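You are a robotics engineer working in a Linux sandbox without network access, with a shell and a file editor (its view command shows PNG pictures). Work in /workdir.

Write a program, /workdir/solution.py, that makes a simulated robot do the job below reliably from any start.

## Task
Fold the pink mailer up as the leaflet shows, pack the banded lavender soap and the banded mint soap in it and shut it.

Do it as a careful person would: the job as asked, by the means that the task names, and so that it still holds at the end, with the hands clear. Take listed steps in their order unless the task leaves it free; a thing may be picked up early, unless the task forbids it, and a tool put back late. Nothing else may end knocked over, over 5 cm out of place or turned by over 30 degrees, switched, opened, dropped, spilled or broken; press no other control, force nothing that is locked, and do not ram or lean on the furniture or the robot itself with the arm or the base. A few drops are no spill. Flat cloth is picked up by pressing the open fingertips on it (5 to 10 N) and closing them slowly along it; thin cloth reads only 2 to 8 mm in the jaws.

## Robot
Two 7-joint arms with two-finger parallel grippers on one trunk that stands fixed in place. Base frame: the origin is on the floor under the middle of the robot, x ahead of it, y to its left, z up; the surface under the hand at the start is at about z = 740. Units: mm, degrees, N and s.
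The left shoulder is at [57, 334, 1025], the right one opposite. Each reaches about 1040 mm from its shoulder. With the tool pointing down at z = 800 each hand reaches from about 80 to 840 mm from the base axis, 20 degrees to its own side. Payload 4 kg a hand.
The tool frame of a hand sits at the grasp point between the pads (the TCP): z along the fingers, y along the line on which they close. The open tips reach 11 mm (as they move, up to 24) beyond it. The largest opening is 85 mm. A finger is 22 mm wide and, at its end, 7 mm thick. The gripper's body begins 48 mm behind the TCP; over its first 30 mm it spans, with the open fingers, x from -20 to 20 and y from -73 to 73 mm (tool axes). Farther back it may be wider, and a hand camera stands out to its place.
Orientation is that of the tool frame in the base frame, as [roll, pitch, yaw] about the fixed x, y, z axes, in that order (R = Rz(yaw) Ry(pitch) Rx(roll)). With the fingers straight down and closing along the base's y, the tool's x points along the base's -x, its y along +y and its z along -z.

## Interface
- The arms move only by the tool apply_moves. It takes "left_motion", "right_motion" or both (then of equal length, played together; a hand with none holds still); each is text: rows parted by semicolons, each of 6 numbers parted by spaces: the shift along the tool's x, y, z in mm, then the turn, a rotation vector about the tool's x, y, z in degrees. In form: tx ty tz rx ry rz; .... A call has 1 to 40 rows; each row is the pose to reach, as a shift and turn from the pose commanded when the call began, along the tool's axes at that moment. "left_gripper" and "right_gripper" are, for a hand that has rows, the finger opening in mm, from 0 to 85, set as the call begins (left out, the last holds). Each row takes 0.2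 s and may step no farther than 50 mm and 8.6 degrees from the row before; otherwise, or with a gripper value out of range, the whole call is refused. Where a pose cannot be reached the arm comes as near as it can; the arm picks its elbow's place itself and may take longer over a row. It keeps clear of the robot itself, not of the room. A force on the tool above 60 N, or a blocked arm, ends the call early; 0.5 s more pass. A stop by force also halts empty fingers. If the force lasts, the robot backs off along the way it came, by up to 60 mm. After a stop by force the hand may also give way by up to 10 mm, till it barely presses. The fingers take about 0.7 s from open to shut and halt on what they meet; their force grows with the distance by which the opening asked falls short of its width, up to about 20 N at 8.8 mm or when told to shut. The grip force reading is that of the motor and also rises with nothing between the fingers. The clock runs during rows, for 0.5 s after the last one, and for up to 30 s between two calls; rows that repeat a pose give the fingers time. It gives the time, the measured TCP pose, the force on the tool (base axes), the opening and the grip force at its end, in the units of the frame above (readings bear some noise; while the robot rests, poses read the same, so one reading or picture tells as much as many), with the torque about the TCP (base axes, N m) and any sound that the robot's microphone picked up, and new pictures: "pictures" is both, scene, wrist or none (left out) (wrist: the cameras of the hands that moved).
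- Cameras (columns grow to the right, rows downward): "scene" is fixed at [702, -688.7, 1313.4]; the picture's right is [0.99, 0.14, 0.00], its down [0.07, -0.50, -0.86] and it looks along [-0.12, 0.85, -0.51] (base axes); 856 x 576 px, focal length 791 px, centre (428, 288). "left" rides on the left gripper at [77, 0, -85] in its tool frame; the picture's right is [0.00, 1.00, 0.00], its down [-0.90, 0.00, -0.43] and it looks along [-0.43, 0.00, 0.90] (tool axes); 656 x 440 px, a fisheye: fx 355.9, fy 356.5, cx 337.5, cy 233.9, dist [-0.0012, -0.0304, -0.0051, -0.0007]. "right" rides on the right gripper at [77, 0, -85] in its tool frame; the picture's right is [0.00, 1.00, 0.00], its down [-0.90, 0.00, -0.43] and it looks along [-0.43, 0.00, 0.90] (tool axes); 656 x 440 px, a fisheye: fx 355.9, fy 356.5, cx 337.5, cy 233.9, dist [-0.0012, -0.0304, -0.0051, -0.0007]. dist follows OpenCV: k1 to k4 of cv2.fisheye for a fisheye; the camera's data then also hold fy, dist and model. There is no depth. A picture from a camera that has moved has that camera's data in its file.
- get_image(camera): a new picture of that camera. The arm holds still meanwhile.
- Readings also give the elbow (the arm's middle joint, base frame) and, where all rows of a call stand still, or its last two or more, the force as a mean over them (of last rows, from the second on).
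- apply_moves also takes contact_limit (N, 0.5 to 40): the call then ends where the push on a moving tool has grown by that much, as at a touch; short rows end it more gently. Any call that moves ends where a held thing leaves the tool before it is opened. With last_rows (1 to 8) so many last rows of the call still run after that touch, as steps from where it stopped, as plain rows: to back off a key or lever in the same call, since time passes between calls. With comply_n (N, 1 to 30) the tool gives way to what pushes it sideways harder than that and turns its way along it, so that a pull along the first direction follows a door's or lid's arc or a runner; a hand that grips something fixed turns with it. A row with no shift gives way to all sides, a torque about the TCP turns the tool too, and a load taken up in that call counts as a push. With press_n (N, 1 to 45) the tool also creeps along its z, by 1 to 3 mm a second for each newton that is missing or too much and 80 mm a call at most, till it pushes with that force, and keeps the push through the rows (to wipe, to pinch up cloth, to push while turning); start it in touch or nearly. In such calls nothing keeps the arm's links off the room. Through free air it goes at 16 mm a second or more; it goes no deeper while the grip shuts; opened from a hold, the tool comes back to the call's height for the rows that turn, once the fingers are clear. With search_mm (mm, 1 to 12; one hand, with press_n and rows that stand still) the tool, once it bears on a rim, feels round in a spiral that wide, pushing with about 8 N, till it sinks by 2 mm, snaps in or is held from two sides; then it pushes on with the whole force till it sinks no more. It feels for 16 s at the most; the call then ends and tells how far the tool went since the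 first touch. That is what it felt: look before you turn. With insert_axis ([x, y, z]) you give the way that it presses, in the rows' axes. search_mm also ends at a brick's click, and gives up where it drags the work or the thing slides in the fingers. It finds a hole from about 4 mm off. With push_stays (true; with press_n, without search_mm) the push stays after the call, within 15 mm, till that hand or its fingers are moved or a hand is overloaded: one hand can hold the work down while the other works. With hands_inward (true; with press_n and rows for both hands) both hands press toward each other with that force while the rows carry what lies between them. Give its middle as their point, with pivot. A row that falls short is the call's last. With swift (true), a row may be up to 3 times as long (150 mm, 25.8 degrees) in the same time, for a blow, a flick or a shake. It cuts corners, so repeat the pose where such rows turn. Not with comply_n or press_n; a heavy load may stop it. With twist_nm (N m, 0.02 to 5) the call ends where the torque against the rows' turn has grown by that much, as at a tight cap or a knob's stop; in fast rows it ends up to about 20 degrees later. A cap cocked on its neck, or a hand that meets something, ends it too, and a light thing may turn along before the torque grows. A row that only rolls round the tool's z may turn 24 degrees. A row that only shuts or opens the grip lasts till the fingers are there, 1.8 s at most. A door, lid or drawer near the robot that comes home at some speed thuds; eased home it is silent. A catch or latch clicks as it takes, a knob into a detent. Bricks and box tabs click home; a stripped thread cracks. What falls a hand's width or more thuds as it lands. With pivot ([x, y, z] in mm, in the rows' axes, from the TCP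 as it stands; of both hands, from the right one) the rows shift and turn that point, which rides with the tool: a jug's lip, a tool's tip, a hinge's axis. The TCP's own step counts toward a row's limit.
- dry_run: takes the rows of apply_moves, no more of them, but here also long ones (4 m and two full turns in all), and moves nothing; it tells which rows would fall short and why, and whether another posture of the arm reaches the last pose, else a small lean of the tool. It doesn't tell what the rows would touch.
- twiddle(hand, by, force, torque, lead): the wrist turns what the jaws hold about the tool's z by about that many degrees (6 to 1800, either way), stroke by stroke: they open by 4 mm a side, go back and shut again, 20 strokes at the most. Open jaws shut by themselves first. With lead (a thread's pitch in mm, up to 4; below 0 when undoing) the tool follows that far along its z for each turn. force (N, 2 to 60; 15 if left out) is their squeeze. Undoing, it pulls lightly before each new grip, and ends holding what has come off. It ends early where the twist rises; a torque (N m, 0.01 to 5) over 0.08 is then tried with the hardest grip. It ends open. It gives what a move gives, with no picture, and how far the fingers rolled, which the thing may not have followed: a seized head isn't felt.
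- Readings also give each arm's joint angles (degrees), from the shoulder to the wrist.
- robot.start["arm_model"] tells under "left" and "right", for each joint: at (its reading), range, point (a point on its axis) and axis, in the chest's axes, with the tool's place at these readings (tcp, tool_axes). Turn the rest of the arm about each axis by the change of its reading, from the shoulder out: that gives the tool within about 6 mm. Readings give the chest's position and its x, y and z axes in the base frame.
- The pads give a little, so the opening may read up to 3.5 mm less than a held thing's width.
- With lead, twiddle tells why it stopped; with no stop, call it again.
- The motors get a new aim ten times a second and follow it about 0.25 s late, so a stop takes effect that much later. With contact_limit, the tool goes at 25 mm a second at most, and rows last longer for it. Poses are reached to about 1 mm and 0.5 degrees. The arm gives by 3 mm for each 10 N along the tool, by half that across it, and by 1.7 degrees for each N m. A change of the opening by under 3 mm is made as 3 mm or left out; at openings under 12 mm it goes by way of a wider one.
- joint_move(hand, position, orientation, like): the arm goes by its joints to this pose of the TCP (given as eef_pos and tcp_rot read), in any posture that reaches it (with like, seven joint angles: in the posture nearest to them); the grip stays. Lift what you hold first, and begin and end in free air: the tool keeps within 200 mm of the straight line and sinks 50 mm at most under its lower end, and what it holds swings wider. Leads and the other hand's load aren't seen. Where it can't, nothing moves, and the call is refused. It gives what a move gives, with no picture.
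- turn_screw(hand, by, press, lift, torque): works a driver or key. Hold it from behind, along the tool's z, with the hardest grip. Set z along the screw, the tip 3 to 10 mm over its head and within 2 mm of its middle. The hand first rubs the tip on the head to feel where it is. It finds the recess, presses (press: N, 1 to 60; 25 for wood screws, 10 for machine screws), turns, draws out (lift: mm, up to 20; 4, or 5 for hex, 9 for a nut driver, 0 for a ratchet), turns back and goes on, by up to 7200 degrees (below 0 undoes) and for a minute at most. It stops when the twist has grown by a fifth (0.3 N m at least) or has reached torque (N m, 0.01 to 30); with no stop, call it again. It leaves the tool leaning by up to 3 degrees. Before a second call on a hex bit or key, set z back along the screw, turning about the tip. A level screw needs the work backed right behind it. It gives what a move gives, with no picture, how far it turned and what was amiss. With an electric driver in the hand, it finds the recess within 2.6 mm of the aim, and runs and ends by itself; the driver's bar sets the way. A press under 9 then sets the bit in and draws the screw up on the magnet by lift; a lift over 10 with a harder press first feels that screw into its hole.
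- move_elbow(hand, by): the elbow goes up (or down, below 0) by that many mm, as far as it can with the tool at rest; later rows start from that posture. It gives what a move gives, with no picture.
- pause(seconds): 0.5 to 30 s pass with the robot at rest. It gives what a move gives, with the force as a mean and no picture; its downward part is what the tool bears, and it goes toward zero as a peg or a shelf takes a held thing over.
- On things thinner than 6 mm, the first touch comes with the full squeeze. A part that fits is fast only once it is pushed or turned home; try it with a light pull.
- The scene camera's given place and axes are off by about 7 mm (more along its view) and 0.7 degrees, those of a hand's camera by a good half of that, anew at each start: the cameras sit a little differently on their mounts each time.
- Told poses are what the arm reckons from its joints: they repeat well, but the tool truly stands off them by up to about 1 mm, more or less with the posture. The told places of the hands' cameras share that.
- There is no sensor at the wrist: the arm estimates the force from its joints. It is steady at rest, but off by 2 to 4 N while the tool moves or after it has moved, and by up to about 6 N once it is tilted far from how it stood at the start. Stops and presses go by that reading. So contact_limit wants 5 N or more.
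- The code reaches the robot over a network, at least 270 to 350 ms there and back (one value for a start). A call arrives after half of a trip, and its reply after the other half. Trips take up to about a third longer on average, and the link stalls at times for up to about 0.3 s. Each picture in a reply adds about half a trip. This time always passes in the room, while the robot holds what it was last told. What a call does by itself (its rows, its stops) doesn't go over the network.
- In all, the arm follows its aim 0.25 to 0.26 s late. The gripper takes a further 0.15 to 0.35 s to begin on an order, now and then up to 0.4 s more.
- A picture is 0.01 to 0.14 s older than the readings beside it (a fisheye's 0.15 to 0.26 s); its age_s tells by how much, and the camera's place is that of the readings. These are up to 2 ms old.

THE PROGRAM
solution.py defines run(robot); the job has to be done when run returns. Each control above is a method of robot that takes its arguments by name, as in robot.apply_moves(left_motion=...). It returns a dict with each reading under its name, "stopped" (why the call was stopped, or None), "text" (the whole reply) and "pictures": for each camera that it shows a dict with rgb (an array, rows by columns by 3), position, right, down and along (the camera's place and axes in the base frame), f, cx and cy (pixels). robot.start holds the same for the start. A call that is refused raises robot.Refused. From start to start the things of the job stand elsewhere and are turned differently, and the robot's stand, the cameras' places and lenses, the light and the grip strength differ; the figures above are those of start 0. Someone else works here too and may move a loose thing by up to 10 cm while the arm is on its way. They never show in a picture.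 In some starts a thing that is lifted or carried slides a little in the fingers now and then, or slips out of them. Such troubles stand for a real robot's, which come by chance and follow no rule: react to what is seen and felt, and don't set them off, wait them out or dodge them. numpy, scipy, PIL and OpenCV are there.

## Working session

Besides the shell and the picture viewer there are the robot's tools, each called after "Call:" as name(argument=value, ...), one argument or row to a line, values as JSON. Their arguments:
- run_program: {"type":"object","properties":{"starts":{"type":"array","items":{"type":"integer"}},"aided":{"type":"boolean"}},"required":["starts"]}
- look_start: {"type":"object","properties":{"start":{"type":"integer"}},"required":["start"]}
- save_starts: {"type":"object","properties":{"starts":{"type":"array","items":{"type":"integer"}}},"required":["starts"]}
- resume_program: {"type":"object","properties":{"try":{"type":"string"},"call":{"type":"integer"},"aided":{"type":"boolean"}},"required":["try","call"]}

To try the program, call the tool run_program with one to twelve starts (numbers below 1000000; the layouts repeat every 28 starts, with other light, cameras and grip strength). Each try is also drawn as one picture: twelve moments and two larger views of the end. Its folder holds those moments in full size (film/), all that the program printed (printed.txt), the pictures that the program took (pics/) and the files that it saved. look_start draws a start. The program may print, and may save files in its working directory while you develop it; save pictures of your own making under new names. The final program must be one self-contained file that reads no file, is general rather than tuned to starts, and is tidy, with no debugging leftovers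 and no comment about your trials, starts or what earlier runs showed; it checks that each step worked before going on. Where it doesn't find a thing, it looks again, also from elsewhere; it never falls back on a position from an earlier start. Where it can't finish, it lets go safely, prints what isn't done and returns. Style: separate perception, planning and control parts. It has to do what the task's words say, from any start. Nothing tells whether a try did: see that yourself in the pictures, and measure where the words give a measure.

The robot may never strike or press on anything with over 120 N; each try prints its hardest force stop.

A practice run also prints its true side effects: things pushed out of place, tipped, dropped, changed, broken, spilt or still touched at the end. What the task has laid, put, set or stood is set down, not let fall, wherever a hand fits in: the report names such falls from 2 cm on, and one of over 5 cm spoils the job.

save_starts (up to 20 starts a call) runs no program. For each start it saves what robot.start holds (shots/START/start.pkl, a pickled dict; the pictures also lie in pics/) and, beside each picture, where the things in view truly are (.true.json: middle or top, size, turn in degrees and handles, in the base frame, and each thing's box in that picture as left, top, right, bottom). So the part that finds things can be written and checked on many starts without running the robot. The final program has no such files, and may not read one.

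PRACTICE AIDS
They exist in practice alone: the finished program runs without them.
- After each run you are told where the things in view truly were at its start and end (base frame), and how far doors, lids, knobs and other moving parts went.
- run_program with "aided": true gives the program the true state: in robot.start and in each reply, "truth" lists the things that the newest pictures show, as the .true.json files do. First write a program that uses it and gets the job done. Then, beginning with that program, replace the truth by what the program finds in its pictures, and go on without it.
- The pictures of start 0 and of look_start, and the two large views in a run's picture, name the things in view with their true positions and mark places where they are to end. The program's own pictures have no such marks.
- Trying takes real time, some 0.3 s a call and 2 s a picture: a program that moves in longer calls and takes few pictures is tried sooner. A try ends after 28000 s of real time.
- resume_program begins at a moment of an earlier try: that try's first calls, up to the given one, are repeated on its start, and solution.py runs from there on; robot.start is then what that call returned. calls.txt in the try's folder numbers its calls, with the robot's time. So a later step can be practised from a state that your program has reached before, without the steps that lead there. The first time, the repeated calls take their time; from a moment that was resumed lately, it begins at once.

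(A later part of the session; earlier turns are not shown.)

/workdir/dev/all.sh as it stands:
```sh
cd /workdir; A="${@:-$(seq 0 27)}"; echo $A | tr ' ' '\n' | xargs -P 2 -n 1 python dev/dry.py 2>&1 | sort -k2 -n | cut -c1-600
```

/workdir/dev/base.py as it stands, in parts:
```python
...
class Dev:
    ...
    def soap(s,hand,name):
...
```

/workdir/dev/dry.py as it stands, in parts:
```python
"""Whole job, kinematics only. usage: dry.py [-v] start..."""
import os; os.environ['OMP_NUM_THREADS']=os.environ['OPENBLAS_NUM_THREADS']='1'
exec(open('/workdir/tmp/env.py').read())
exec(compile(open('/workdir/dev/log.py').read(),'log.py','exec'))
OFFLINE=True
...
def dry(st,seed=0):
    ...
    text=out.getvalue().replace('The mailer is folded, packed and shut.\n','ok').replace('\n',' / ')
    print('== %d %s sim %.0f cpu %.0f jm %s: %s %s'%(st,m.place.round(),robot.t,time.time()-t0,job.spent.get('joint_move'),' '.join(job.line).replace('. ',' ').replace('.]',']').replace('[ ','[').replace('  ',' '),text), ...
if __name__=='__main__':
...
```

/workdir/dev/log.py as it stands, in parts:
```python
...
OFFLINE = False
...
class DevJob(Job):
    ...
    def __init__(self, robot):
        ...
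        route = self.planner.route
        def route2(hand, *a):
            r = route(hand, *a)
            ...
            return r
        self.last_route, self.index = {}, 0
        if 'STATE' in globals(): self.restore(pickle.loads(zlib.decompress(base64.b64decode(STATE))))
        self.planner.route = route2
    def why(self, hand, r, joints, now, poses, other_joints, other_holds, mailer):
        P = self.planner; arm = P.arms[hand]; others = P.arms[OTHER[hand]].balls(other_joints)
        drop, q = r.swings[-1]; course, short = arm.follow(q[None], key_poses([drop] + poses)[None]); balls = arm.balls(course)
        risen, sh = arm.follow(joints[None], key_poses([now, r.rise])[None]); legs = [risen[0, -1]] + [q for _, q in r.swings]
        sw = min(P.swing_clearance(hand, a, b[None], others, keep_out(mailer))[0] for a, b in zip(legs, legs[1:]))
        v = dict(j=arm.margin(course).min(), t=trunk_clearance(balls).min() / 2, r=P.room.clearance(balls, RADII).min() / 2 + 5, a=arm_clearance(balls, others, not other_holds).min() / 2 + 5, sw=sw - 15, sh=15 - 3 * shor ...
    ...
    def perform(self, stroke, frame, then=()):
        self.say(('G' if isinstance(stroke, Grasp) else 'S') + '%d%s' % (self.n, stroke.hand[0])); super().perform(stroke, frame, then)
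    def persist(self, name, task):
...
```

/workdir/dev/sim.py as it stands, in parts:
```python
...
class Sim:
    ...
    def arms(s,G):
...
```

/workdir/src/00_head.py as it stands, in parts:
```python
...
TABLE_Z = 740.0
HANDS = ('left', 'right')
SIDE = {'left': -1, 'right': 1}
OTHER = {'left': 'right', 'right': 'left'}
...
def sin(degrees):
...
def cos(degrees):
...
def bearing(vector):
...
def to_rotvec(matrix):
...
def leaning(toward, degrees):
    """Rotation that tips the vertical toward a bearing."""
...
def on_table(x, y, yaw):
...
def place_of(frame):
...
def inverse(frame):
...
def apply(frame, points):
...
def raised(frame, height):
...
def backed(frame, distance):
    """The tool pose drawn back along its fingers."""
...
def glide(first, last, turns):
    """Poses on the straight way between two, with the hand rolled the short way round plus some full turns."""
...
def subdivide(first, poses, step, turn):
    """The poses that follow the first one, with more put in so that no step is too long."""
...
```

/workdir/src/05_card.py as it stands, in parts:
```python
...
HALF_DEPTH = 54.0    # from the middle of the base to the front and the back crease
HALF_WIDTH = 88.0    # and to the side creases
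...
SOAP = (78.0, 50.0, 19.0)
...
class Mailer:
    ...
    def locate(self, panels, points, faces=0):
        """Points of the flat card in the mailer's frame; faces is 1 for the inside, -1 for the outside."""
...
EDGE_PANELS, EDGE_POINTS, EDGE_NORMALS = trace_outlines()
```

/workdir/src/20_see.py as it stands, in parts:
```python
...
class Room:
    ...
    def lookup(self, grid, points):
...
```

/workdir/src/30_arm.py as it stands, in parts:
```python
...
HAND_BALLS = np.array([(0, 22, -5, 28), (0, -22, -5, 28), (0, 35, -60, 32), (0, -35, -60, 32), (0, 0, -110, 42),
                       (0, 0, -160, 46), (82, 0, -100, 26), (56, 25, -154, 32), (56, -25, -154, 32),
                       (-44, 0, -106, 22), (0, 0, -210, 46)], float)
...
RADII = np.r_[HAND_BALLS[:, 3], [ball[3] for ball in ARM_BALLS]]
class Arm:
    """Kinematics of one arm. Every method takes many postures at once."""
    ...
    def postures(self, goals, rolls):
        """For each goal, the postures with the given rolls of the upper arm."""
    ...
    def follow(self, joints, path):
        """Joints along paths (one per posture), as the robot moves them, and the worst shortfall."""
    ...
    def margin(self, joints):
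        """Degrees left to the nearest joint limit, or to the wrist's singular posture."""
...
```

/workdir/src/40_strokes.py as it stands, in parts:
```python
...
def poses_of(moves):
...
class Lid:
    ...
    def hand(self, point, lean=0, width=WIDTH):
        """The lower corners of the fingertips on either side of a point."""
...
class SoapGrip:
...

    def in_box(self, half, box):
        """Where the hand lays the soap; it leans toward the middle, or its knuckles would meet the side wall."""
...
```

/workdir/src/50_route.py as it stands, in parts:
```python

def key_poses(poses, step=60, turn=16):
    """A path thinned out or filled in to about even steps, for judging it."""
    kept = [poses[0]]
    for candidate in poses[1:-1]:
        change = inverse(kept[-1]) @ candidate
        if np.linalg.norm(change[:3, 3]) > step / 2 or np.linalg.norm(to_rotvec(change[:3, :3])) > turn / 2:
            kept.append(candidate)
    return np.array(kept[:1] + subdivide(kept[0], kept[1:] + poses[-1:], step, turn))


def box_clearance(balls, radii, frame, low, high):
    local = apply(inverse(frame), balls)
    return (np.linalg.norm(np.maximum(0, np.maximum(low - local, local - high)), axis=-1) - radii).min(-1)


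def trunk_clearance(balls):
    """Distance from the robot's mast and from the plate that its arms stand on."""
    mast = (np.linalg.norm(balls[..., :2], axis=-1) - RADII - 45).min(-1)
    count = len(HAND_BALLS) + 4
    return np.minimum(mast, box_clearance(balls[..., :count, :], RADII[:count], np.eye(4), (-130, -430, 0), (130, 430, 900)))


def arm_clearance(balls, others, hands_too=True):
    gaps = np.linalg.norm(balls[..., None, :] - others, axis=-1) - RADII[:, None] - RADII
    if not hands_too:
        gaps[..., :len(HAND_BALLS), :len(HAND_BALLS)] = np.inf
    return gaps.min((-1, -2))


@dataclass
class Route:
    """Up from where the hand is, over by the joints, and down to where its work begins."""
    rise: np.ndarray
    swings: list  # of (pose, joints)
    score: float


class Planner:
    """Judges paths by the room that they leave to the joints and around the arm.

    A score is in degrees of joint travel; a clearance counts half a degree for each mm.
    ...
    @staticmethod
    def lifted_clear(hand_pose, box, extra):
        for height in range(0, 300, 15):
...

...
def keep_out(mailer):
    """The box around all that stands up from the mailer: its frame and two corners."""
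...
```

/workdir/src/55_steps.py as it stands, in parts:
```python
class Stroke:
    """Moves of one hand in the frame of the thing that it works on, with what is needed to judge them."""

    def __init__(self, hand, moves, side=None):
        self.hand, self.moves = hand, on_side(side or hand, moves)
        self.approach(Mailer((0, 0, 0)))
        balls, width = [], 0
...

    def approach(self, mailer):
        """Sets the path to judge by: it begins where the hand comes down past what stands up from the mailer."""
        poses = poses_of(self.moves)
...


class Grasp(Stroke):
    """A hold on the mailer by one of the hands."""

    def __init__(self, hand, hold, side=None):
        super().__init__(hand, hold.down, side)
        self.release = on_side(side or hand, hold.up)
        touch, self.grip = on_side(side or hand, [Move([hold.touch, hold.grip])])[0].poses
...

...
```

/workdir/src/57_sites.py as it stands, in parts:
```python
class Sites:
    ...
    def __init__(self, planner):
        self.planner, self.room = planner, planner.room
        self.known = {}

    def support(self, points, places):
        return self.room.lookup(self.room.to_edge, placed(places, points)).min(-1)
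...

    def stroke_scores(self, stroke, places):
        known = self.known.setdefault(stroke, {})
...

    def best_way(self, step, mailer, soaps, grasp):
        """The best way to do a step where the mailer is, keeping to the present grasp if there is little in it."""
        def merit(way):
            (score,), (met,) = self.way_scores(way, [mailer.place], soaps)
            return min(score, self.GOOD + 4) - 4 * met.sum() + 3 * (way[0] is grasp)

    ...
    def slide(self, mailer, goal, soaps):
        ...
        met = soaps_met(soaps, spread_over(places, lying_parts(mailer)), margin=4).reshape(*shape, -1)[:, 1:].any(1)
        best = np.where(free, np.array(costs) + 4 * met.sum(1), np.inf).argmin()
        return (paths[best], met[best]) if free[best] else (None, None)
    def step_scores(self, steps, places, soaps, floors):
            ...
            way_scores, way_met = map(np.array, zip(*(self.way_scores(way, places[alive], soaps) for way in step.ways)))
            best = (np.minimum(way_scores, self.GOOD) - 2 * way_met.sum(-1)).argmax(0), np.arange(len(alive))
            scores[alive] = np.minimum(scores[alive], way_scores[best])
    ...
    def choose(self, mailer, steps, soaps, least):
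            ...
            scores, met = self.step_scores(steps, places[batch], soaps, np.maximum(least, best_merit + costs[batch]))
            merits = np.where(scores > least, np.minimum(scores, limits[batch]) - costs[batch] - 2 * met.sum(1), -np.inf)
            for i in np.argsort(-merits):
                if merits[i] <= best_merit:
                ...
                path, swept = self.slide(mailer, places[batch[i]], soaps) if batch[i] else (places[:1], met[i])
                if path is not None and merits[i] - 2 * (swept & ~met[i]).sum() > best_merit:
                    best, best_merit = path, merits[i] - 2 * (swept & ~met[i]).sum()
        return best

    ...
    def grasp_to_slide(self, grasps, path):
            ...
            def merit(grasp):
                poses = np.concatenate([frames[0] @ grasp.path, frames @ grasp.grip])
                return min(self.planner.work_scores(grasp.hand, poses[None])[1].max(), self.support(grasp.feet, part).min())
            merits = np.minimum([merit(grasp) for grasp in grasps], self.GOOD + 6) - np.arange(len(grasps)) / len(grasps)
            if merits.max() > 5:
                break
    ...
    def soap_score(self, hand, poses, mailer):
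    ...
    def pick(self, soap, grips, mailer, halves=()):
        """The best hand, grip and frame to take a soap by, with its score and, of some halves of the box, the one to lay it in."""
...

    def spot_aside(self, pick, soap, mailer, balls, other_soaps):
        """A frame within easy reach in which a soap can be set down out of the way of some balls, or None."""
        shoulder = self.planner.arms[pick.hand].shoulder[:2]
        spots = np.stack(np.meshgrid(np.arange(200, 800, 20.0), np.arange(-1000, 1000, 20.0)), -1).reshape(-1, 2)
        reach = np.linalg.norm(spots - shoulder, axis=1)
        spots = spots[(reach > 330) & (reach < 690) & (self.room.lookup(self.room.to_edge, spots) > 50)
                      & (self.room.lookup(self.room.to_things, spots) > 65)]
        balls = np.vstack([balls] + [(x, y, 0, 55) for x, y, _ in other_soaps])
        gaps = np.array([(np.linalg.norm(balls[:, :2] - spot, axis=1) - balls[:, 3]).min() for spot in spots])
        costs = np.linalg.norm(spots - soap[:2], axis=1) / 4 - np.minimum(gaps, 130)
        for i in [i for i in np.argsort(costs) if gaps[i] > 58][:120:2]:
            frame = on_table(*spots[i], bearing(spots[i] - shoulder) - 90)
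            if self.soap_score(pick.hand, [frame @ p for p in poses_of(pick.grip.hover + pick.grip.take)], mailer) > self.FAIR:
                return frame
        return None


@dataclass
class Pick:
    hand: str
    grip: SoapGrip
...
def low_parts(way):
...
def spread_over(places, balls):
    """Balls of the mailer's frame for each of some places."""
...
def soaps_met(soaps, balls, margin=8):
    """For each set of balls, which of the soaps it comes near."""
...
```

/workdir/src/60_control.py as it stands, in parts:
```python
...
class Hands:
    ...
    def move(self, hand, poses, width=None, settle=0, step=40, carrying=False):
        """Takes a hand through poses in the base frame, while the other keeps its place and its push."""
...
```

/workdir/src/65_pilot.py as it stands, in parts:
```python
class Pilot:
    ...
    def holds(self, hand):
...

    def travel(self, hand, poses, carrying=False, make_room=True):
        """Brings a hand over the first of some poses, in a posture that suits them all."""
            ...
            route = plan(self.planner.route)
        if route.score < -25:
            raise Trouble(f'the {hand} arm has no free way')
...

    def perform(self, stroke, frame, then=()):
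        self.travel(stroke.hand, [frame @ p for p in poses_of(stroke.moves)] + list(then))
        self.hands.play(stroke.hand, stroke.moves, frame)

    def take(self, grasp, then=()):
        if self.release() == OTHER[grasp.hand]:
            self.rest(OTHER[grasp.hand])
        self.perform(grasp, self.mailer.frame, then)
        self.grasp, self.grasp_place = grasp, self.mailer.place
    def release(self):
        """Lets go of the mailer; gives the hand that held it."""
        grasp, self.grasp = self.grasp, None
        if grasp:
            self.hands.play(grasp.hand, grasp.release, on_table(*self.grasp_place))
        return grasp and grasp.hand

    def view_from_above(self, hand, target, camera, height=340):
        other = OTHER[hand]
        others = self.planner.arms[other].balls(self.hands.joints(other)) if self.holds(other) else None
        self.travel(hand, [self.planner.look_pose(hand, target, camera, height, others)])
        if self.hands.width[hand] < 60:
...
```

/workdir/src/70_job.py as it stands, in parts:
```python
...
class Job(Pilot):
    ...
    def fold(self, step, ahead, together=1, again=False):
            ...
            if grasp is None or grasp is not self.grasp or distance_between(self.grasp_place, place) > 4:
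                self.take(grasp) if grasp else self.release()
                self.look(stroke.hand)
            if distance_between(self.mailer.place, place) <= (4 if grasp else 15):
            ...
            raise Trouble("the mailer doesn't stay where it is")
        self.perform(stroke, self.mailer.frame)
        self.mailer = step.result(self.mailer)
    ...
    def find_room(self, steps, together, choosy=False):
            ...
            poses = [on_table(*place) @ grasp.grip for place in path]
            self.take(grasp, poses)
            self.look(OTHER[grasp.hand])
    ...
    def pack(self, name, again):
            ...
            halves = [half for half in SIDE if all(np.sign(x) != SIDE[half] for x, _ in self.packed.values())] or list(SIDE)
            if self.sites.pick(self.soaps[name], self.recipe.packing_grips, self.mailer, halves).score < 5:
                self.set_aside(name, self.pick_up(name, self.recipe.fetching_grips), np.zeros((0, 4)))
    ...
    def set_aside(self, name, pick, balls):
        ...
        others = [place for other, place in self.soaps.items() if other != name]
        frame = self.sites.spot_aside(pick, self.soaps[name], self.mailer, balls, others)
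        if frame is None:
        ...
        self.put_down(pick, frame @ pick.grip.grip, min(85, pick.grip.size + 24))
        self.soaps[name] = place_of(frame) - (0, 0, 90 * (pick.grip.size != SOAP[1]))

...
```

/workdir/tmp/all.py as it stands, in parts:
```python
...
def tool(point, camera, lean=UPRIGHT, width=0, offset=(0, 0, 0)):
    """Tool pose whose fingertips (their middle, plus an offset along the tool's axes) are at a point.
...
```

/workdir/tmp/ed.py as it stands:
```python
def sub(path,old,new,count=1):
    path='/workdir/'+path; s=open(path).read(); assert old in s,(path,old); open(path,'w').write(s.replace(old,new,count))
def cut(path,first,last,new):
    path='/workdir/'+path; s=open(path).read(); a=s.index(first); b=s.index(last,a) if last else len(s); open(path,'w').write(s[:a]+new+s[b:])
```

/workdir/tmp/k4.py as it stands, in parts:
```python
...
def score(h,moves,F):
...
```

View /workdir/tmp/a.png

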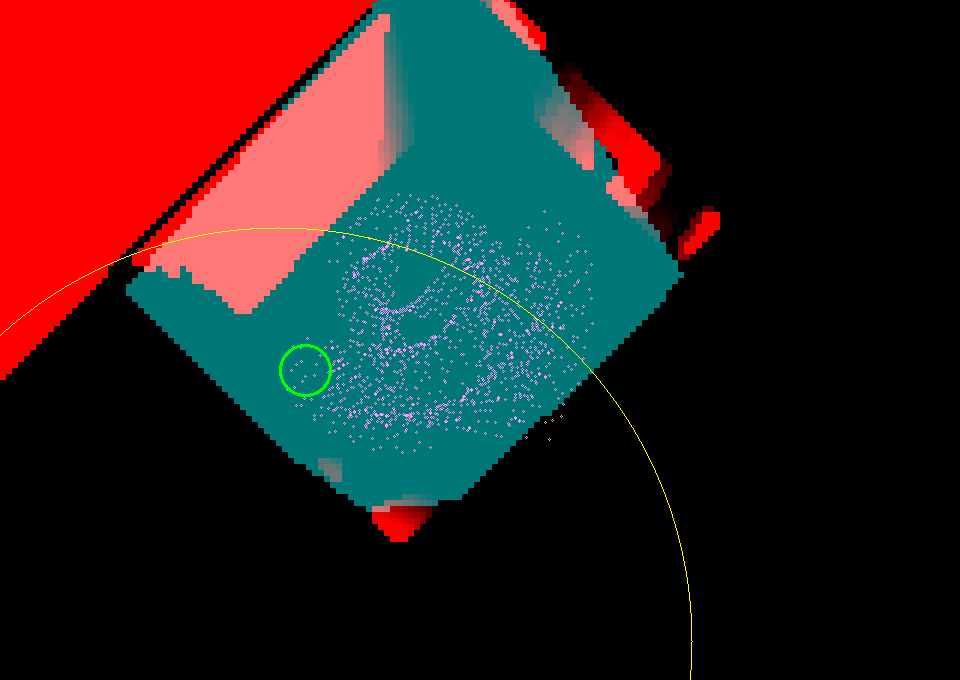

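```bash
cd /workdir && cat > tmp/e.py <<'EOF'
exec(open('/workdir/tmp/ed.py').read())
cut('src/57_sites.py','        reach = np.linalg.norm(spots - shoulder','\n\n@dataclass','''        reach = np.linalg.norm(spots - shoulder, axis=1)
        room = np.minimum(self.room.lookup(self.room.to_edge, spots) + 15, self.room.lookup(self.room.to_things, spots))
        spots, room = (a[(reach > 300) & (reach < 720) & (room > 50)] for a in (spots, room))
        balls = np.vstack([balls] + [(x, y, 0, 55) for x, y, _ in other_soaps])
        gaps = np.array([(np.linalg.norm(balls[:, :2] - spot, axis=1) - balls[:, 3]).min() for spot in spots])
        costs = np.linalg.norm(spots - soap[:2], axis=1) / 4 - np.minimum(gaps, 130) - 2 * np.minimum(room, 80)
        poses = poses_of(pick.grip.hover + pick.grip.take)
        for least in (self.FAIR, 3):
            for i in [i for i in np.argsort(costs) if gaps[i] > 55][:60]:
                for turn in (0, 45, -45):
                    frame = on_table(*spots[i], bearing(spots[i] - shoulder) - 90 + turn)
                    if self.soap_score(pick.hand, [frame @ p for p in poses], mailer) > least:
                        return frame
        self.soap_cost += 6
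        return None
''')
sub('src/57_sites.py','''        self.known = {}
''','''        self.known = {}
        self.soap_cost = 2  # of a soap that has to be moved out of the way; grows when there is no room for it
''')
sub('src/57_sites.py','- 4 * met.sum() +','- 2 * self.soap_cost * met.sum() +')
sub('src/57_sites.py','+ 4 * met.sum(1), np.inf)','+ 2 * self.soap_cost * met.sum(1), np.inf)')
sub('src/57_sites.py','- 2 * way_met.sum(-1))','- self.soap_cost * way_met.sum(-1))')
sub('src/57_sites.py','''            merits = np.where(scores > least, np.minimum(scores, limits[batch]) - costs[batch] - 2 * met.sum(1), -np.inf)
''','''            merits = np.minimum(scores, limits[batch]) - costs[batch] - self.soap_cost * met.sum(1)
            merits[scores <= least] = -np.inf
''')
sub('src/57_sites.py','''                if path is not None and merits[i] - 2 * (swept & ~met[i]).sum() > best_merit:
                    best, best_merit = path, merits[i] - 2 * (swept & ~met[i]).sum()
''','''                merit = -np.inf if path is None else merits[i] - self.soap_cost * (swept & ~met[i]).sum()
                if merit > best_merit:
                    best, best_merit = path, merit
''')
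cut('src/55_steps.py','''        """Sets the path to judge by''','\n\nclass Grasp','''        """Sets the path to judge by: it begins and ends above what stands up from the mailer."""
        poses = [mailer.frame @ p for p in poses_of(self.moves)]
        drop, rise = (Planner.lifted_clear(poses[i], keep_out(mailer)) for i in (0, -1))
        self.path = inverse(mailer.frame) @ key_poses([drop] + poses + [rise] * self.ENDS_FREE)
''')
sub('src/55_steps.py','''judge them."""

''','''judge them."""

    ENDS_FREE = True

''')
sub('src/55_steps.py','''one of the hands."""

''','''one of the hands."""

    ENDS_FREE = False

''')
sub('src/50_route.py','def lifted_clear(hand_pose, box, extra):','def lifted_clear(hand_pose, box, extra=0):')
sub('src/65_pilot.py','''        self.travel(stroke.hand, [frame @ p for p in poses_of(stroke.moves)] + list(then))
''','''        poses = [frame @ p for p in poses_of(stroke.moves)] + list(then)
        self.travel(stroke.hand, poses + [frame @ stroke.path[-1]] * stroke.ENDS_FREE)
''')
sub('dev/dry.py',"""' '.join(job.line).replace(""","""re.sub(r' sc14| w85| s50|(?<=pick)( )','',' '.join(job.line)).replace('pickl l t8 ','').replace('pickm r t8 ','').replace('slide','').replace(""")
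sub('dev/dry.py','import os;','import os,re;')
EOF
python tmp/e.py; time bash dev/all.sh
```

```text
== 0 [562.  -2. -56.] sim 932 cpu 19 jm [33, 268]: l [562 -3 -53]>[520 -30 -100] l [523 -28 -102]>[520 -30 -90] pickm l t35 pickm l t8 ok
== 1 [ 580. -163.  -43.] sim 979 cpu 21 jm [27, 224]: r [577 -156 -40]>[460 -60 -90] l [461 -60 -88]>[520 -120 -80] rtl-2(r10 sw20) pickm r t50 pickm r t8 ok
== 2 [403. -71. -89.] sim 1013 cpu 30 jm [41, 344]: r [398 -67 -86]>[380 -0 -70] r [379  2 -69]>[420 -0 -70] pickl l t0 r [418  0 -70]>[500 -0 -90] pickm r t8 ok
== 3 [563.  -6. -39.] sim 1015 cpu 28 jm [37, 273]: pickl l t0 rtl-2(r9 sw20) rtl5(sw20 x2) l [573 -11 -38]>[480  90 -100] l [483  90 -104]>[480 90 -90] l [479 89 -93]>[540 -90 -70] l [540 -90 -70]>[500 -30 -90] rtl1(sw20) rtl5(sw20 x2) pickm l t29 ok
== 4 [551. -48. -70.] sim 961 cpu 19 jm [31, 239]: l [554 -49 -65]>[480 -30 -90] pickm r t20 l [480 -28 -95]>[540 -90 -80] !177l:j6=5 !178l:j6=5 rtl3() !220r:j6=6 !221r:j6=6 pickm r t8 ok
== 5 [555. -54. -60.] sim 927 cpu 13 jm [30, 245]: l [551 -52 -60]>[500 -90 -90] !80r:j6=6 !81r:j6=6 l [500 -88 -91]>[540 -90 -90] pickm r t29 ok
== 6 [576. -27. -58.] sim 802 cpu 13 jm [31, 238]: l [578 -18 -62]>[480 -0 -90] l [481  4 -94]>[520 -0 -90] pickm r t35 s78 pickm r t35 s78 pickm r t35 s78 pickm r t35 s78 Trouble in packing the mint soap: the mint soap is out of reach / Trouble in packing the mint soap: the mint soap is out of reach / Trouble in packing the mint soap: the mint soap is out of reach / Trouble in packing the mint soap: the mint soap is out of reach / Not done: packing the mint soap, folding the tuck flap, folding the right wing, folding the left wing, folding the lid / 
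== 7 [594. -66. -63.] sim 965 cpu 15 jm [29, 230]: pickl l t0 l [594 -62 -67]>[480  0 -90] l [479  2 -90]>[520 -0 -90] pickm r t29 ok
== 8 [434. -78. -86.] sim 904 cpu 12 jm [24, 170]: pickl l t0 l [427 -85 -87]>[520 -0 -90] pickm r t8 ok
== 9 [ 356. -109.  -92.] sim 1051 cpu 19 jm [39, 297]: l [356 -108 -92]>[380 -90 -40] rtl-27(t6 a-1 sw4) rtl3(sw20) l [380 -87 -46]>[340 -60 -80] pickl l t0 l [339 -64 -77]>[500 180 -100] rtl5( x2) sc12 pickm r t8 Trouble in folding the front wall: the left arm has no free way / ok
== 10 [517.   7. -70.] sim 931 cpu 20 jm [26, 229]: l [517  6 -72]>[460  0 -90] l [460  0 -94]>[520 -60 -80] rtl3(r10 sw26) pickm r t29 ok
== 11 [507. -96. -48.] sim 855 cpu 22 jm [32, 224]: pickl l t0 r [509 -90 -46]>[500 -90 -90] rtr5(j10) !95r:j6=6 !96r:j6=6 l [499 -87 -89]>[520 -90 -70] rtl4(j9) rtl4(r11 x2) l [520 -90 -70]>[520 -120 -80] pickm r t20 s78 pickm r t20 s78 pickm r t20 s78 pickm r t20 s78 Trouble in packing the mint soap: the mint soap is out of reach / Trouble in packing the mint soap: the mint soap is out of reach / Trouble in packing the mint soap: the mint soap is out of reach / Trouble in packing the mint soap: the mint soap is out of reach / Not done: packing the mint soap, folding the tuck flap, folding th
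== 12 [ 617. -166.  -61.] sim 964 cpu 13 jm [36, 266]: l [618 -160 -62]>[500 -120 -90] l [497 -122 -92]>[520 -120 -80] pickm r t50 s78 pickm r t8 ok
== 13 [579.  47. -24.] sim 954 cpu 13 jm [20, 163]: pickl l t0 rtl6( x2) l [583 44 -20]>[480  90 -100] l [485  91 -103]>[540 30 -90] pickm r t50 sc10 pickm r t8 ok
== 14 [573.  11. -28.] sim 1013 cpu 21 jm [20, 180]: pickl l t0 l [568 12 -29]>[440 90 -60] r [440 91 -57]>[480 30 -90] l [478 35 -93]>[540  0 -80] rtl6(r11) pickm l t50 pickm l t8 ok
== 15 [567.   9. -48.] sim 1097 cpu 32 jm [37, 304]: pickl l t0 rtl6(r10) l [568  6 -43]>[460 120 -100] l [461 123 -103]>[500 120 -80] l [500 120 -79]>[640 -60 -60] rtl3(r12 sw23) l [640 -60 -60]>[520 30 -80] pickm l t35 s78 pickm r t29 l [520 30 -80]>[540 -30 -80] !403l:room=-1 ok
== 16 [ 621. -134.  -40.] sim 1036 cpu 25 jm [36, 283]: pickl l t0 rtl5(sw26) rtl1(j6) l [625 -128 -37]>[460 -60 -90] !56l:j7=6 !60l:j7=6 !61l:j7=-1 !61l:mg=-1 !62l:j7=-1 !62l:mg=-1 l [460 -60 -97]>[500 -90 -80] l [500 -88 -78]>[540 -90 -80] rtl5(sw20 x2) pickm r t35 s78 pickm r t8 ok
== 17 [593. -38. -40.] sim 1069 cpu 27 jm [29, 227]: pickl l t0 rtl2(r10 sw26) l [595 -37 -42]>[480 -0 -90] l [474 -3 -86]>[520 -30 -80] l [520 -30 -80]>[540 -30 -80] pickm r t29 ok
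== 18 [564.  -1. -49.] sim 1019 cpu 22 jm [28, 209]: pickl l t0 l [567  1 -44]>[480  0 -90] l [486 -1 -79]>[520 -30 -80] rtl-0(r9 sw25) l [520 -30 -80]>[540 -30 -80] pickm r t29 sc9 ok
== 19 [ 456. -588.  -44.] sim 964 cpu 17 jm [25, 217]: pickl r t0 r [455 -587 -44]>[400 -330 -90] rtl-4(a-2) !85l:arms=-27 !87l:arms=-27 l [400 -329 -90]>[480 -300 -90] !156l:mg=1 pickl r t8 pickm r t29 sc6 rtr3(j6) !264r:j4=6 !265r:j4=6 !266r:j4=2 !266r:mg=2 !267r:j4=5 l [481 -301 -84]>[480 -330 -70] rtl4(sw21) ok
== 20 [365. -92. -62.] sim 1012 cpu 16 jm [39, 280]: pickl l t0 rtl-2(r9 sw22) l [366 -92 -62]>[440 180 -40] r [440 183 -37]>[340 180 -90] r [340 178 -93]>[500 150 -100] pickm r t8 ok
== 21 [560. 365.   9.] sim 1031 cpu 38 jm [34, 271]: pickl l t0 l [558 363  9]>[400 330 -90] r [404 333 -98]>[400 330 -90] r [398 328 -91]>[440 330 -90] r [438 328 -83]>[480 360 -80] pickm l t35 pickm l t8 rtr5(j10) ok
== 22 [385.  85. -85.] sim 923 cpu 13 jm [38, 287]: rtr3(sw20) r [387 89 -92]>[480 240 -100] rtr4(j9) rtl5(r10) sc10 pickm r t8 ok
== 23 [355. -14. -66.] sim 1011 cpu 15 jm [31, 233]: pickl l t0 rtl3(j11 sw24) l [356 -12 -66]>[400 210 -70] r [396 211 -77]>[340 180 -90] r [343 182 -89]>[500 150 -100] rtl5(j12) pickm r t8 ok
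== 24 [674.  13. 103.] sim 960 cpu 22 jm [31, 258]: r [674 11 103]>[520 -30 -100] pickl l t0 pickm r t50 pickm r t8 ok
== 25 [518. -47. -66.] sim 851 cpu 5 jm [18, 164]: l [522 -47 -59]>[560  0 -80] rtr6(sw21) pickm r t29 ok
== 26 [ 404. -387.  -91.] sim 941 cpu 15 jm [22, 194]: pickl r t0 r [405 -385 -91]>[380 -270 -60] rtl3(t8 sw26) r [381 -274 -52]>[500 -270 -90] pickl r t8 pickm r t29 ok
== 27 [ 604. -128.  -16.] sim 998 cpu 18 jm [30, 283]: l [603 -127 -14]>[526 -108 -65] l [523 -107 -69]>[560 -150 -90] pickm r t50 pickm r t8 ok
real	5m3.804s
user	9m45.520s
sys	0m4.236s
```

```bash
cd /workdir && cat > tmp/e.py <<'EOF'
exec(open('/workdir/tmp/ed.py').read())
open('/workdir/src/50_route.py','w').write('''
def key_poses(poses, step=60, turn=16):
    """A path thinned out or filled in to about even steps, for judging it."""
    kept = [poses[0]]
    for candidate in poses[1:-1]:
        change = inverse(kept[-1]) @ candidate
        if np.linalg.norm(change[:3, 3]) > step / 2 or np.linalg.norm(to_rotvec(change[:3, :3])) > turn / 2:
            kept.append(candidate)
    return np.array(kept[:1] + subdivide(kept[0], kept[1:] + poses[-1:], step, turn))


def keep_out(mailer):
    """The box around all that stands up from the mailer: its frame and two corners."""
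    points = mailer.locate(EDGE_PANELS, EDGE_POINTS)
    points = np.vstack([points[points[:, 2] > 15], [(-HALF_WIDTH, -HALF_DEPTH, 0), (HALF_WIDTH, HALF_DEPTH, 0)]])
    return mailer.frame, points.min(0), points.max(0)


def box_clearance(balls, radii, frame, low, high):
    local = apply(inverse(frame), balls)
    return (np.linalg.norm(np.maximum(0, np.maximum(low - local, local - high)), axis=-1) - radii).min(-1)


def trunk_clearance(balls):
    """Distance from the robot's mast and from the plate that its arms stand on."""
    mast = (np.linalg.norm(balls[..., :2], axis=-1) - RADII - 45).min(-1)
    count = len(HAND_BALLS) + 4
    return np.minimum(mast, box_clearance(balls[..., :count, :], RADII[:count], np.eye(4), (-130, -430, 0), (130, 430, 900)))


def arm_clearance(balls, others, hands_too=True):
    squares = (balls ** 2).sum(-1)[..., None] + (others ** 2).sum(-1)[..., None, :] - 2 * balls @ others.swapaxes(-1, -2)
    gaps = np.sqrt(abs(squares)) - (RADII[:, None] + RADII)
    if not hands_too:
        gaps[..., :len(HAND_BALLS), :len(HAND_BALLS)] = np.inf
    return gaps.min((-1, -2))


def lifted_clear(hand_pose, box, extra=0):
    for height in range(0, 300, 15):
        balls = apply(raised(hand_pose, height), HAND_BALLS[:, :3])
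        if box_clearance(balls, HAND_BALLS[:, 3], *box) > 20 and (balls[:, 2] - HAND_BALLS[:, 3]).min() > TABLE_Z + 60:
            break
    return raised(hand_pose, height + extra)


@dataclass
class Trip:
    """A hand that is to get from where it is to the first of some poses, in a posture that suits them all."""
    hand: str
    joints: np.ndarray
    now: np.ndarray
    poses: list
    mailer: Mailer
    others: np.ndarray          # balls of the other arm
    other_holds: bool           # the hands then work side by side
    passing: np.ndarray = None  # balls of the other arm on the way that it will take later

    @property
    def obstacles(self):
        return {'others': self.others, 'hands_too': not self.other_holds, 'passing': self.passing}


@dataclass
class Route:
    """Up from where the hand is, over by the joints, and down to where its work begins."""
    rise: np.ndarray
    swings: list  # of (pose, joints)
    score: float


class Planner:
    """Judges paths by the room that they leave to the joints and around the arm.

    A score is in degrees of joint travel; a clearance counts half a degree for each mm.
    """

    ROLLS = np.arange(-75.0, 76, 15)
    AMPLE = 22.0

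    def __init__(self, start, room):
        self.arms = {hand: Arm(start, hand) for hand in HANDS}
        self.room = room

    def work_scores(self, hand, paths, **obstacles):
        """For each path and each roll of the upper arm, the joints along the path and their score."""
        joints = self.arms[hand].postures(paths[:, 0], self.ROLLS)
        course, short = self.arms[hand].follow(joints, np.repeat(paths, len(self.ROLLS), axis=0))
        course = course.reshape(len(paths), len(self.ROLLS), -1, 7)
        return course, self.course_scores(hand, course, short.reshape(len(paths), -1), **obstacles)

    def course_scores(self, hand, course, short, others=None, hands_too=True, passing=None, box=None):
        arm = self.arms[hand]
        balls = arm.balls(course)
        clearance = np.minimum(trunk_clearance(balls), self.room.clearance(balls, RADII) + 10)
        if box:
            clearance = np.minimum(clearance, box_clearance(balls, RADII, *box) + 20)
        if others is not None:
            clearance = np.minimum(clearance, arm_clearance(balls, others, hands_too) + 10)
        if passing is not None:
            clearance = np.minimum(clearance, arm_clearance(balls[..., -1:, :, :], passing, False).min(-1)[..., None] + 20)
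        return np.minimum(arm.margin(course), clearance / 2).min(-1) - 3 * np.maximum(0, short - 2)

    def suits(self, trip, joints, drop):
        """The score of a posture, with the hand above the first pose, for a trip's work."""
        course, short = self.arms[trip.hand].follow(joints[None], key_poses([drop] + trip.poses)[None])
        return self.course_scores(trip.hand, course, short, **trip.obstacles)[0]

    def air_clearance(self, balls, others, box):
        """Least clearance on ways through free air; it counts a little more where an end of the way is tight."""
        clearance = np.minimum.reduce([trunk_clearance(balls), self.room.clearance(balls, RADII),
                                       arm_clearance(balls, others), box_clearance(balls, RADII, *box),
                                       (balls[..., 2] - RADII).min(-1) - TABLE_Z - 30])
        return clearance.min(-1) + np.clip(20 - np.minimum(clearance[..., 0], clearance[..., -1]), 0, 15)

    def swing_clearance(self, trip, first, last, box):
        """Least clearance on the straight ways in joint space from one posture to each of some others."""
        balls = self.arms[trip.hand].balls(first + (last - first)[:, None] * np.linspace(0, 1, 15)[:, None])
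        # The robot takes another way where the tool would stray or sink too far.
        tips = balls[..., :2, :].mean(-2)
        chord = tips[:, :1] + (tips[:, -1:] - tips[:, :1]) * np.linspace(0, 1, 15)[:, None]
        stray = np.linalg.norm(tips[:, :, None] - chord[:, None], axis=-1).min(-1).max(-1)
        sink = tips[:, [0, -1], 2].min(1) - tips[..., 2].min(1)
        return np.minimum(self.air_clearance(balls, trip.others, box), np.minimum(220 - stray, 75 - sink).clip(-5))

    def straight_way(self, trip):
        """Poses that lead up, straight over and to above the trip's first pose, if that leaves ample room."""
        arm, box = self.arms[trip.hand], keep_out(trip.mailer)
        for turns, more in ((0, 0), (1, 0), (0, 50), (1, 50)):
            rise, drop = lifted_clear(trip.now, box, more), lifted_clear(trip.poses[0], box, more)
            way, upward = [rise] + glide(rise, drop, turns), key_poses([trip.now, rise])
            (course,), (short,) = arm.follow(trip.joints[None], np.concatenate([upward, key_poses(way, 40)])[None])
            if (short < 2 and arm.margin(course).min() > 12
                    and self.air_clearance(arm.balls(course[len(upward):]), trip.others, box) > 24
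                    and self.suits(trip, course[-1], drop) > self.AMPLE - 4):
                return way
        return None

    def route(self, trip):
        """The best way by the joints."""
        arm, box, best = self.arms[trip.hand], keep_out(trip.mailer), None
        rest = self.resting_pose(trip.hand, trip.mailer.place)
        stops = arm.postures(rest[None], self.ROLLS[3:8:2])
        for rise_more, drop_more in ((0, 0), (60, 60), (120, 0), (0, 120), (140, 140)):
            rise, drop = lifted_clear(trip.now, box, rise_more), lifted_clear(trip.poses[0], box, drop_more)
            ((*_, risen),), (short,) = arm.follow(trip.joints[None], key_poses([trip.now, rise])[None])
            (courses,), (scores,) = self.work_scores(trip.hand, key_poses([drop] + trip.poses)[None], **trip.obstacles)
            strain = 3 * max(0, short - 2) + 2 * max(0, min(8, arm.margin(trip.joints)) - arm.margin(risen))
            goals, scores = courses[:, 0], np.minimum(scores, self.AMPLE) - strain - (rise_more + drop_more) / 100
            for stop, first_leg in [(None, np.inf)] + list(zip(stops, self.swing_clearance(trip, risen, stops, box))):
                origin = risen if stop is None else stop
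                clearance = np.minimum(first_leg, self.swing_clearance(trip, origin, goals, box))
                total = scores - np.maximum(0, 30 - clearance) - np.abs(goals - origin).max(1) / 60 - 5 * (stop is not None)
                i = total.argmax()
                if best is None or total[i] > best.score:
                    best = Route(rise, ([] if stop is None else [(rest, stop)]) + [(drop, goals[i])], total[i])
            if best.score > self.AMPLE - 6:
                break
        return best

    def resting_pose(self, hand, work):
        """High up, and turned outward from the work."""
        x, y, _ = self.arms[hand].shoulder
        away = np.clip(bearing(work[:2] - (x, y)) - 60 * SIDE[hand], -90, 90)
        return tool((x + 370 * cos(away), y + 370 * sin(away), TABLE_Z + 360), away)

    def look_pose(self, hand, target, camera, height, others=None):
        """Fingers pointing at a spot on the table from as nearly overhead as the arm allows."""
        toward = bearing(self.arms[hand].shoulder[:2] - target)
        leans, turns = np.reshape(np.meshgrid([0, 12, 24, 36, 48, 56], [0, -30, 30]), (2, -1))
        poses = np.array([backed(tool((*target, TABLE_Z), camera + turn, leaning(toward, lean)), height / cos(lean))
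                          for lean, turn in zip(leans, turns)])
        scores = self.work_scores(hand, poses[:, None], others=others)[1].max(1)
        return poses[(np.minimum(scores, self.AMPLE) - leans / 4 - abs(turns) / 10).argmax()]
''')
sub('src/55_steps.py','Planner.lifted_clear','lifted_clear')
cut('src/57_sites.py','    def stroke_scores(','    def best_way(','''    def judge(self, way, places):
        """For each place, the score of a way to fold and the joints along its stroke."""
        (grasp, stroke), planner = way, self.planner
        frames, each = np.array([on_table(*place) for place in places])[:, None], np.arange(len(places))
        limits, others = np.inf, None
        if grasp:
            courses, scores = planner.work_scores(grasp.hand, frames @ grasp.path)
            balls = planner.arms[grasp.hand].balls(courses[:, :, -1])
            apart = np.linalg.norm(balls - planner.arms[stroke.hand].shoulder, axis=-1).mean(-1)
            best = (np.minimum(scores, self.GOOD) + apart / 30).argmax(1)
            limits, others = np.minimum(scores[each, best], self.support(grasp.feet, places)), balls[each, best, None, None]
        courses, scores = planner.work_scores(stroke.hand, frames @ stroke.path, others=others, hands_too=False)
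        return np.minimum(limits, scores.max(1)), courses[each, scores.argmax(1)]

    def way_scores(self, way, places, soaps):
        known = self.known.setdefault(way, {})
        new = [place for place in map(tuple, places) if place not in known]
        if new:
            known.update(zip(new, self.judge(way, new)[0]))
        return np.array([known[place] for place in map(tuple, places)]), soaps_met(soaps, spread_over(places, low_parts(way)))

    def passing(self, way, place):
        """The balls of the arm that folds, along its stroke."""
        return self.planner.arms[way[1].hand].balls(self.judge(way, [place])[1][0])

''')
sub('src/57_sites.py','if merits.max() > 5:','if merits.max() > 8:')
sub('src/57_sites.py','def spot_aside(self, pick, soap, mailer, balls, other_soaps):','def spot_aside(self, pick, soap, mailer, balls, other_soaps, next_grips):')
sub('src/57_sites.py','''"""A frame within easy reach in which a soap can be set down out of the way of some balls, or None."""''','''"""A frame in which a soap can be set down out of the way of some balls, and taken up again, or None."""''')
sub('src/57_sites.py','''        spots, room = (a[(reach > 300) & (reach < 720) & (room > 50)] for a in (spots, room))
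''','''        spots, room, reach = (a[(reach > 300) & (reach < 720) & (room > 50)] for a in (spots, room, reach))
''')
sub('src/57_sites.py','''        costs = np.linalg.norm(spots - soap[:2], axis=1) / 4 - np.minimum(gaps, 130) - 2 * np.minimum(room, 80)
''','''        costs = (np.linalg.norm(spots - soap[:2], axis=1) / 4 + np.maximum(reach, 620) / 2
                 - np.minimum(gaps, 130) - 2 * np.minimum(room, 80))
''')
sub('src/57_sites.py','''                    if self.soap_score(pick.hand, [frame @ p for p in poses], mailer) > least:
''','''                    if (self.soap_score(pick.hand, [frame @ p for p in poses], mailer) > least
                            and self.pick(pick.grip.soap_place(frame), next_grips, mailer).score > least + 3):
''')
sub('src/40_strokes.py','''    def in_box(''','''    def soap_place(self, frame):
        return place_of(frame) - (0, 0, 90 * (self.size != SOAP[1]))

    def in_box(''')
sub('src/70_job.py','self.mailer, balls, others)','self.mailer, balls, others, self.recipe.packing_grips)')
sub('src/70_job.py','place_of(frame) - (0, 0, 90 * (pick.grip.size != SOAP[1]))','pick.grip.soap_place(frame)')
sub('src/70_job.py','''                self.take(grasp) if grasp else self.release()
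''','''                if grasp:
                    self.take(grasp, passing=self.sites.passing(way, place))
                else:
                    self.release()
''')
cut('src/65_pilot.py','    def travel(','        if route.score < -25','''    def balls(self, hand):
        return self.planner.arms[hand].balls(self.hands.joints(hand))

    def travel(self, hand, poses, carrying=False, make_room=True, passing=None):
        """Brings a hand over the first of some poses, in a posture that suits them all."""
        hands, planner, other = self.hands, self.planner, OTHER[hand]

        def trip():
            return Trip(hand, hands.joints(hand), hands.aim[hand], poses, self.mailer, self.balls(other), self.holds(other),
                        passing)

        way = planner.straight_way(trip())
        if way:
            hands.move(hand, way, step=45, carrying=carrying)
            if planner.suits(trip(), hands.joints(hand), way[-1]) > 14:
                return
        route = planner.route(trip())
        if route.score < 12 and make_room and not self.holds(other) and self.rest(other, make_room=False):
            route = planner.route(trip())
''')
sub('src/65_pilot.py','def perform(self, stroke, frame, then=()):','def perform(self, stroke, then=(), passing=None):\n        frame = self.mailer.frame')
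sub('src/65_pilot.py','* stroke.ENDS_FREE)','* stroke.ENDS_FREE, passing=passing)')
sub('src/65_pilot.py','def take(self, grasp, then=()):','def take(self, grasp, then=(), passing=None):')
sub('src/65_pilot.py','self.perform(grasp, self.mailer.frame, then)','self.perform(grasp, then, passing)')
sub('src/70_job.py','self.perform(stroke, self.mailer.frame)','self.perform(stroke)')
sub('src/65_pilot.py','''        other = OTHER[hand]
        others = self.planner.arms[other].balls(self.hands.joints(other)) if self.holds(other) else None
''','''        others = self.balls(OTHER[hand]) if self.holds(OTHER[hand]) else None
''')
cut('dev/log.py','        def route2(','        self.last_route, self.index','''        def route2(trip):
            r = route(trip)
            if r.score < -8: pickle.dump({**trip.__dict__, 'mailer': (trip.mailer.place, trip.mailer.angles)}, open('%sroute_%03d.pkl' % ('/workdir/tmp/' * OFFLINE, self.n), 'wb'))
            self.last_route[trip.hand] = 'rt%s%.0f(%s)' % (trip.hand[0], r.score, self.why(trip, r)) if r.score < 4 or self.VERBOSE else None
            return r
''')
cut('dev/log.py','    def why(','        drop, q =','''    def why(self, trip, r):
        P = self.planner; arm = P.arms[trip.hand]; others, joints, now, poses, mailer, other_holds = trip.others, trip.joints, trip.now, trip.poses, trip.mailer, trip.other_holds
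''')
sub('dev/log.py','P.swing_clearance(hand, a, b[None], others, keep_out(mailer))','P.swing_clearance(trip, a, b[None], keep_out(mailer))')
sub('dev/log.py','def perform(self, stroke, frame, then=()):','def perform(self, stroke, *a, **k):')
sub('dev/log.py','super().perform(stroke, frame, then)','super().perform(stroke, *a, **k)')
EOF
python tmp/e.py; time bash dev/all.sh 19 9 6 11 16 21 3 15 26 2
```

```text
== 2 [403. -71. -89.] sim 1013 cpu 38 jm [41, 344]: r [398 -67 -86]>[380 -0 -70] r [379  2 -69]>[420 -0 -70] pickl l t0 r [418  0 -70]>[500 -0 -90] pickm r t8 ok
== 3 [563.  -6. -39.] sim 1024 cpu 36 jm [39, 290]: pickl l t0 rtl-2(r9 sw20) l [573 -11 -38]>[480  90 -100] l [483  90 -104]>[480 90 -90] l [479 89 -93]>[540 -90 -70] l [540 -90 -70]>[500 -30 -90] rtl1(sw20) pickm l t29 ok
== 6 [576. -27. -58.] sim 998 cpu 16 jm [33, 273]: l [578 -18 -62]>[480 -0 -90] l [481  4 -94]>[520 -0 -90] pickm r t35 s78 pickm r t8 ok
== 9 [ 356. -109.  -92.] sim 1081 cpu 23 jm [38, 297]: l [356 -108 -92]>[380 -90 -40] l [380 -87 -46]>[340 -60 -80] pickl l t0 l [339 -64 -77]>[500 180 -100] pickl r t50 s78 sc13 pickm r t8 ok
== 11 [507. -96. -48.] sim 1059 cpu 28 jm [40, 309]: pickl l t0 r [509 -90 -46]>[500 -90 -90] !95r:j6=6 !96r:j6=6 l [499 -87 -89]>[520 -90 -70] l [520 -90 -70]>[520 -120 -80] pickm r t20 s78 pickm r t8 ok
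== 15 [567.   9. -48.] sim 1070 cpu 44 jm [35, 285]: pickl l t0 l [568  6 -43]>[460 120 -100] l [461 123 -103]>[500 120 -80] l [500 120 -79]>[640 -60 -60] rtl3(r12 sw23) l [640 -60 -60]>[520 30 -80] pickm l t35 s78 rtl2(r11 sw25) pickm l t8 sc12 l [520 30 -80]>[540 -30 -80] !400l:room=-1 ok
== 16 [ 621. -134.  -40.] sim 1049 cpu 31 jm [37, 294]: pickl l t0 rtl1(j6) l [625 -128 -37]>[460 -60 -90] !56l:j7=6 !60l:j7=6 !61l:j7=-1 !61l:mg=-1 !62l:j7=-1 !62l:mg=-1 l [460 -60 -97]>[500 -90 -80] l [500 -88 -78]>[540 -90 -80] pickm r t35 s78 pickm r t8 ok
== 19 [ 456. -588.  -44.] sim 966 cpu 19 jm [26, 230]: pickl r t0 r [455 -587 -44]>[400 -330 -90] l [400 -329 -90]>[480 -300 -90] !156l:mg=1 pickl r t8 pickm r t29 sc6 rtr3(j6) !264r:j4=6 !265r:j4=6 !266r:j4=2 !266r:mg=2 !267r:j4=5 l [481 -301 -84]>[480 -330 -70] rtl4(sw21) ok
== 21 [560. 365.   9.] sim 1029 cpu 46 jm [32, 258]: pickl l t0 l [558 363  9]>[400 330 -90] r [404 333 -98]>[400 330 -90] r [398 328 -91]>[440 330 -90] r [438 328 -83]>[480 360 -80] pickm l t35 pickm l t8 ok
== 26 [ 404. -387.  -91.] sim 941 cpu 17 jm [22, 194]: pickl r t0 r [405 -385 -91]>[380 -270 -60] rtl3(t8 sw26) r [381 -274 -52]>[500 -270 -90] pickl r t8 pickm r t29 ok
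real	2m48.717s
user	5m2.656s
sys	0m11.648s
```

```bash
cd /workdir && cat > tmp/e.py <<'EOF'
exec(open('/workdir/tmp/ed.py').read())
sub('src/57_sites.py','poses = np.concatenate([frames[0] @ grasp.path, frames @ grasp.grip])','poses = np.concatenate([frames[0] @ grasp.path, frames @ grasp.grip, frames[-1] @ grasp.path[::-1]])')
sub('src/70_job.py','self.take(grasp, poses)','self.take(grasp, poses + list(on_table(*path[-1]) @ grasp.path[::-1]))')
sub('src/70_job.py','self.mailer, halves).score < 5:','self.mailer, halves).score < 7:')
EOF
python tmp/e.py; bash dev/all.sh 16 19 && ./mk && python -c "import ast;ast.parse(open('/workdir/solution.py').read())"
```

```text
== 16 [ 621. -134.  -40.] sim 1053 cpu 32 jm [36, 286]: pickl l t0 rtl-0(sw22 x2) l [625 -128 -37]>[460 -60 -90] l [460 -60 -97]>[500 -90 -80] l [500 -88 -78]>[540 -90 -80] pickm r t35 s78 pickm r t8 ok
== 19 [ 456. -588.  -44.] sim 1001 cpu 20 jm [26, 232]: pickl r t0 r [455 -587 -44]>[400 -330 -90] l [400 -329 -90]>[480 -300 -90] !156l:mg=1 pickl r t8 pickm r t20 r [481 -301 -84]>[480 -330 -70] rtl4(sw21) ok
```

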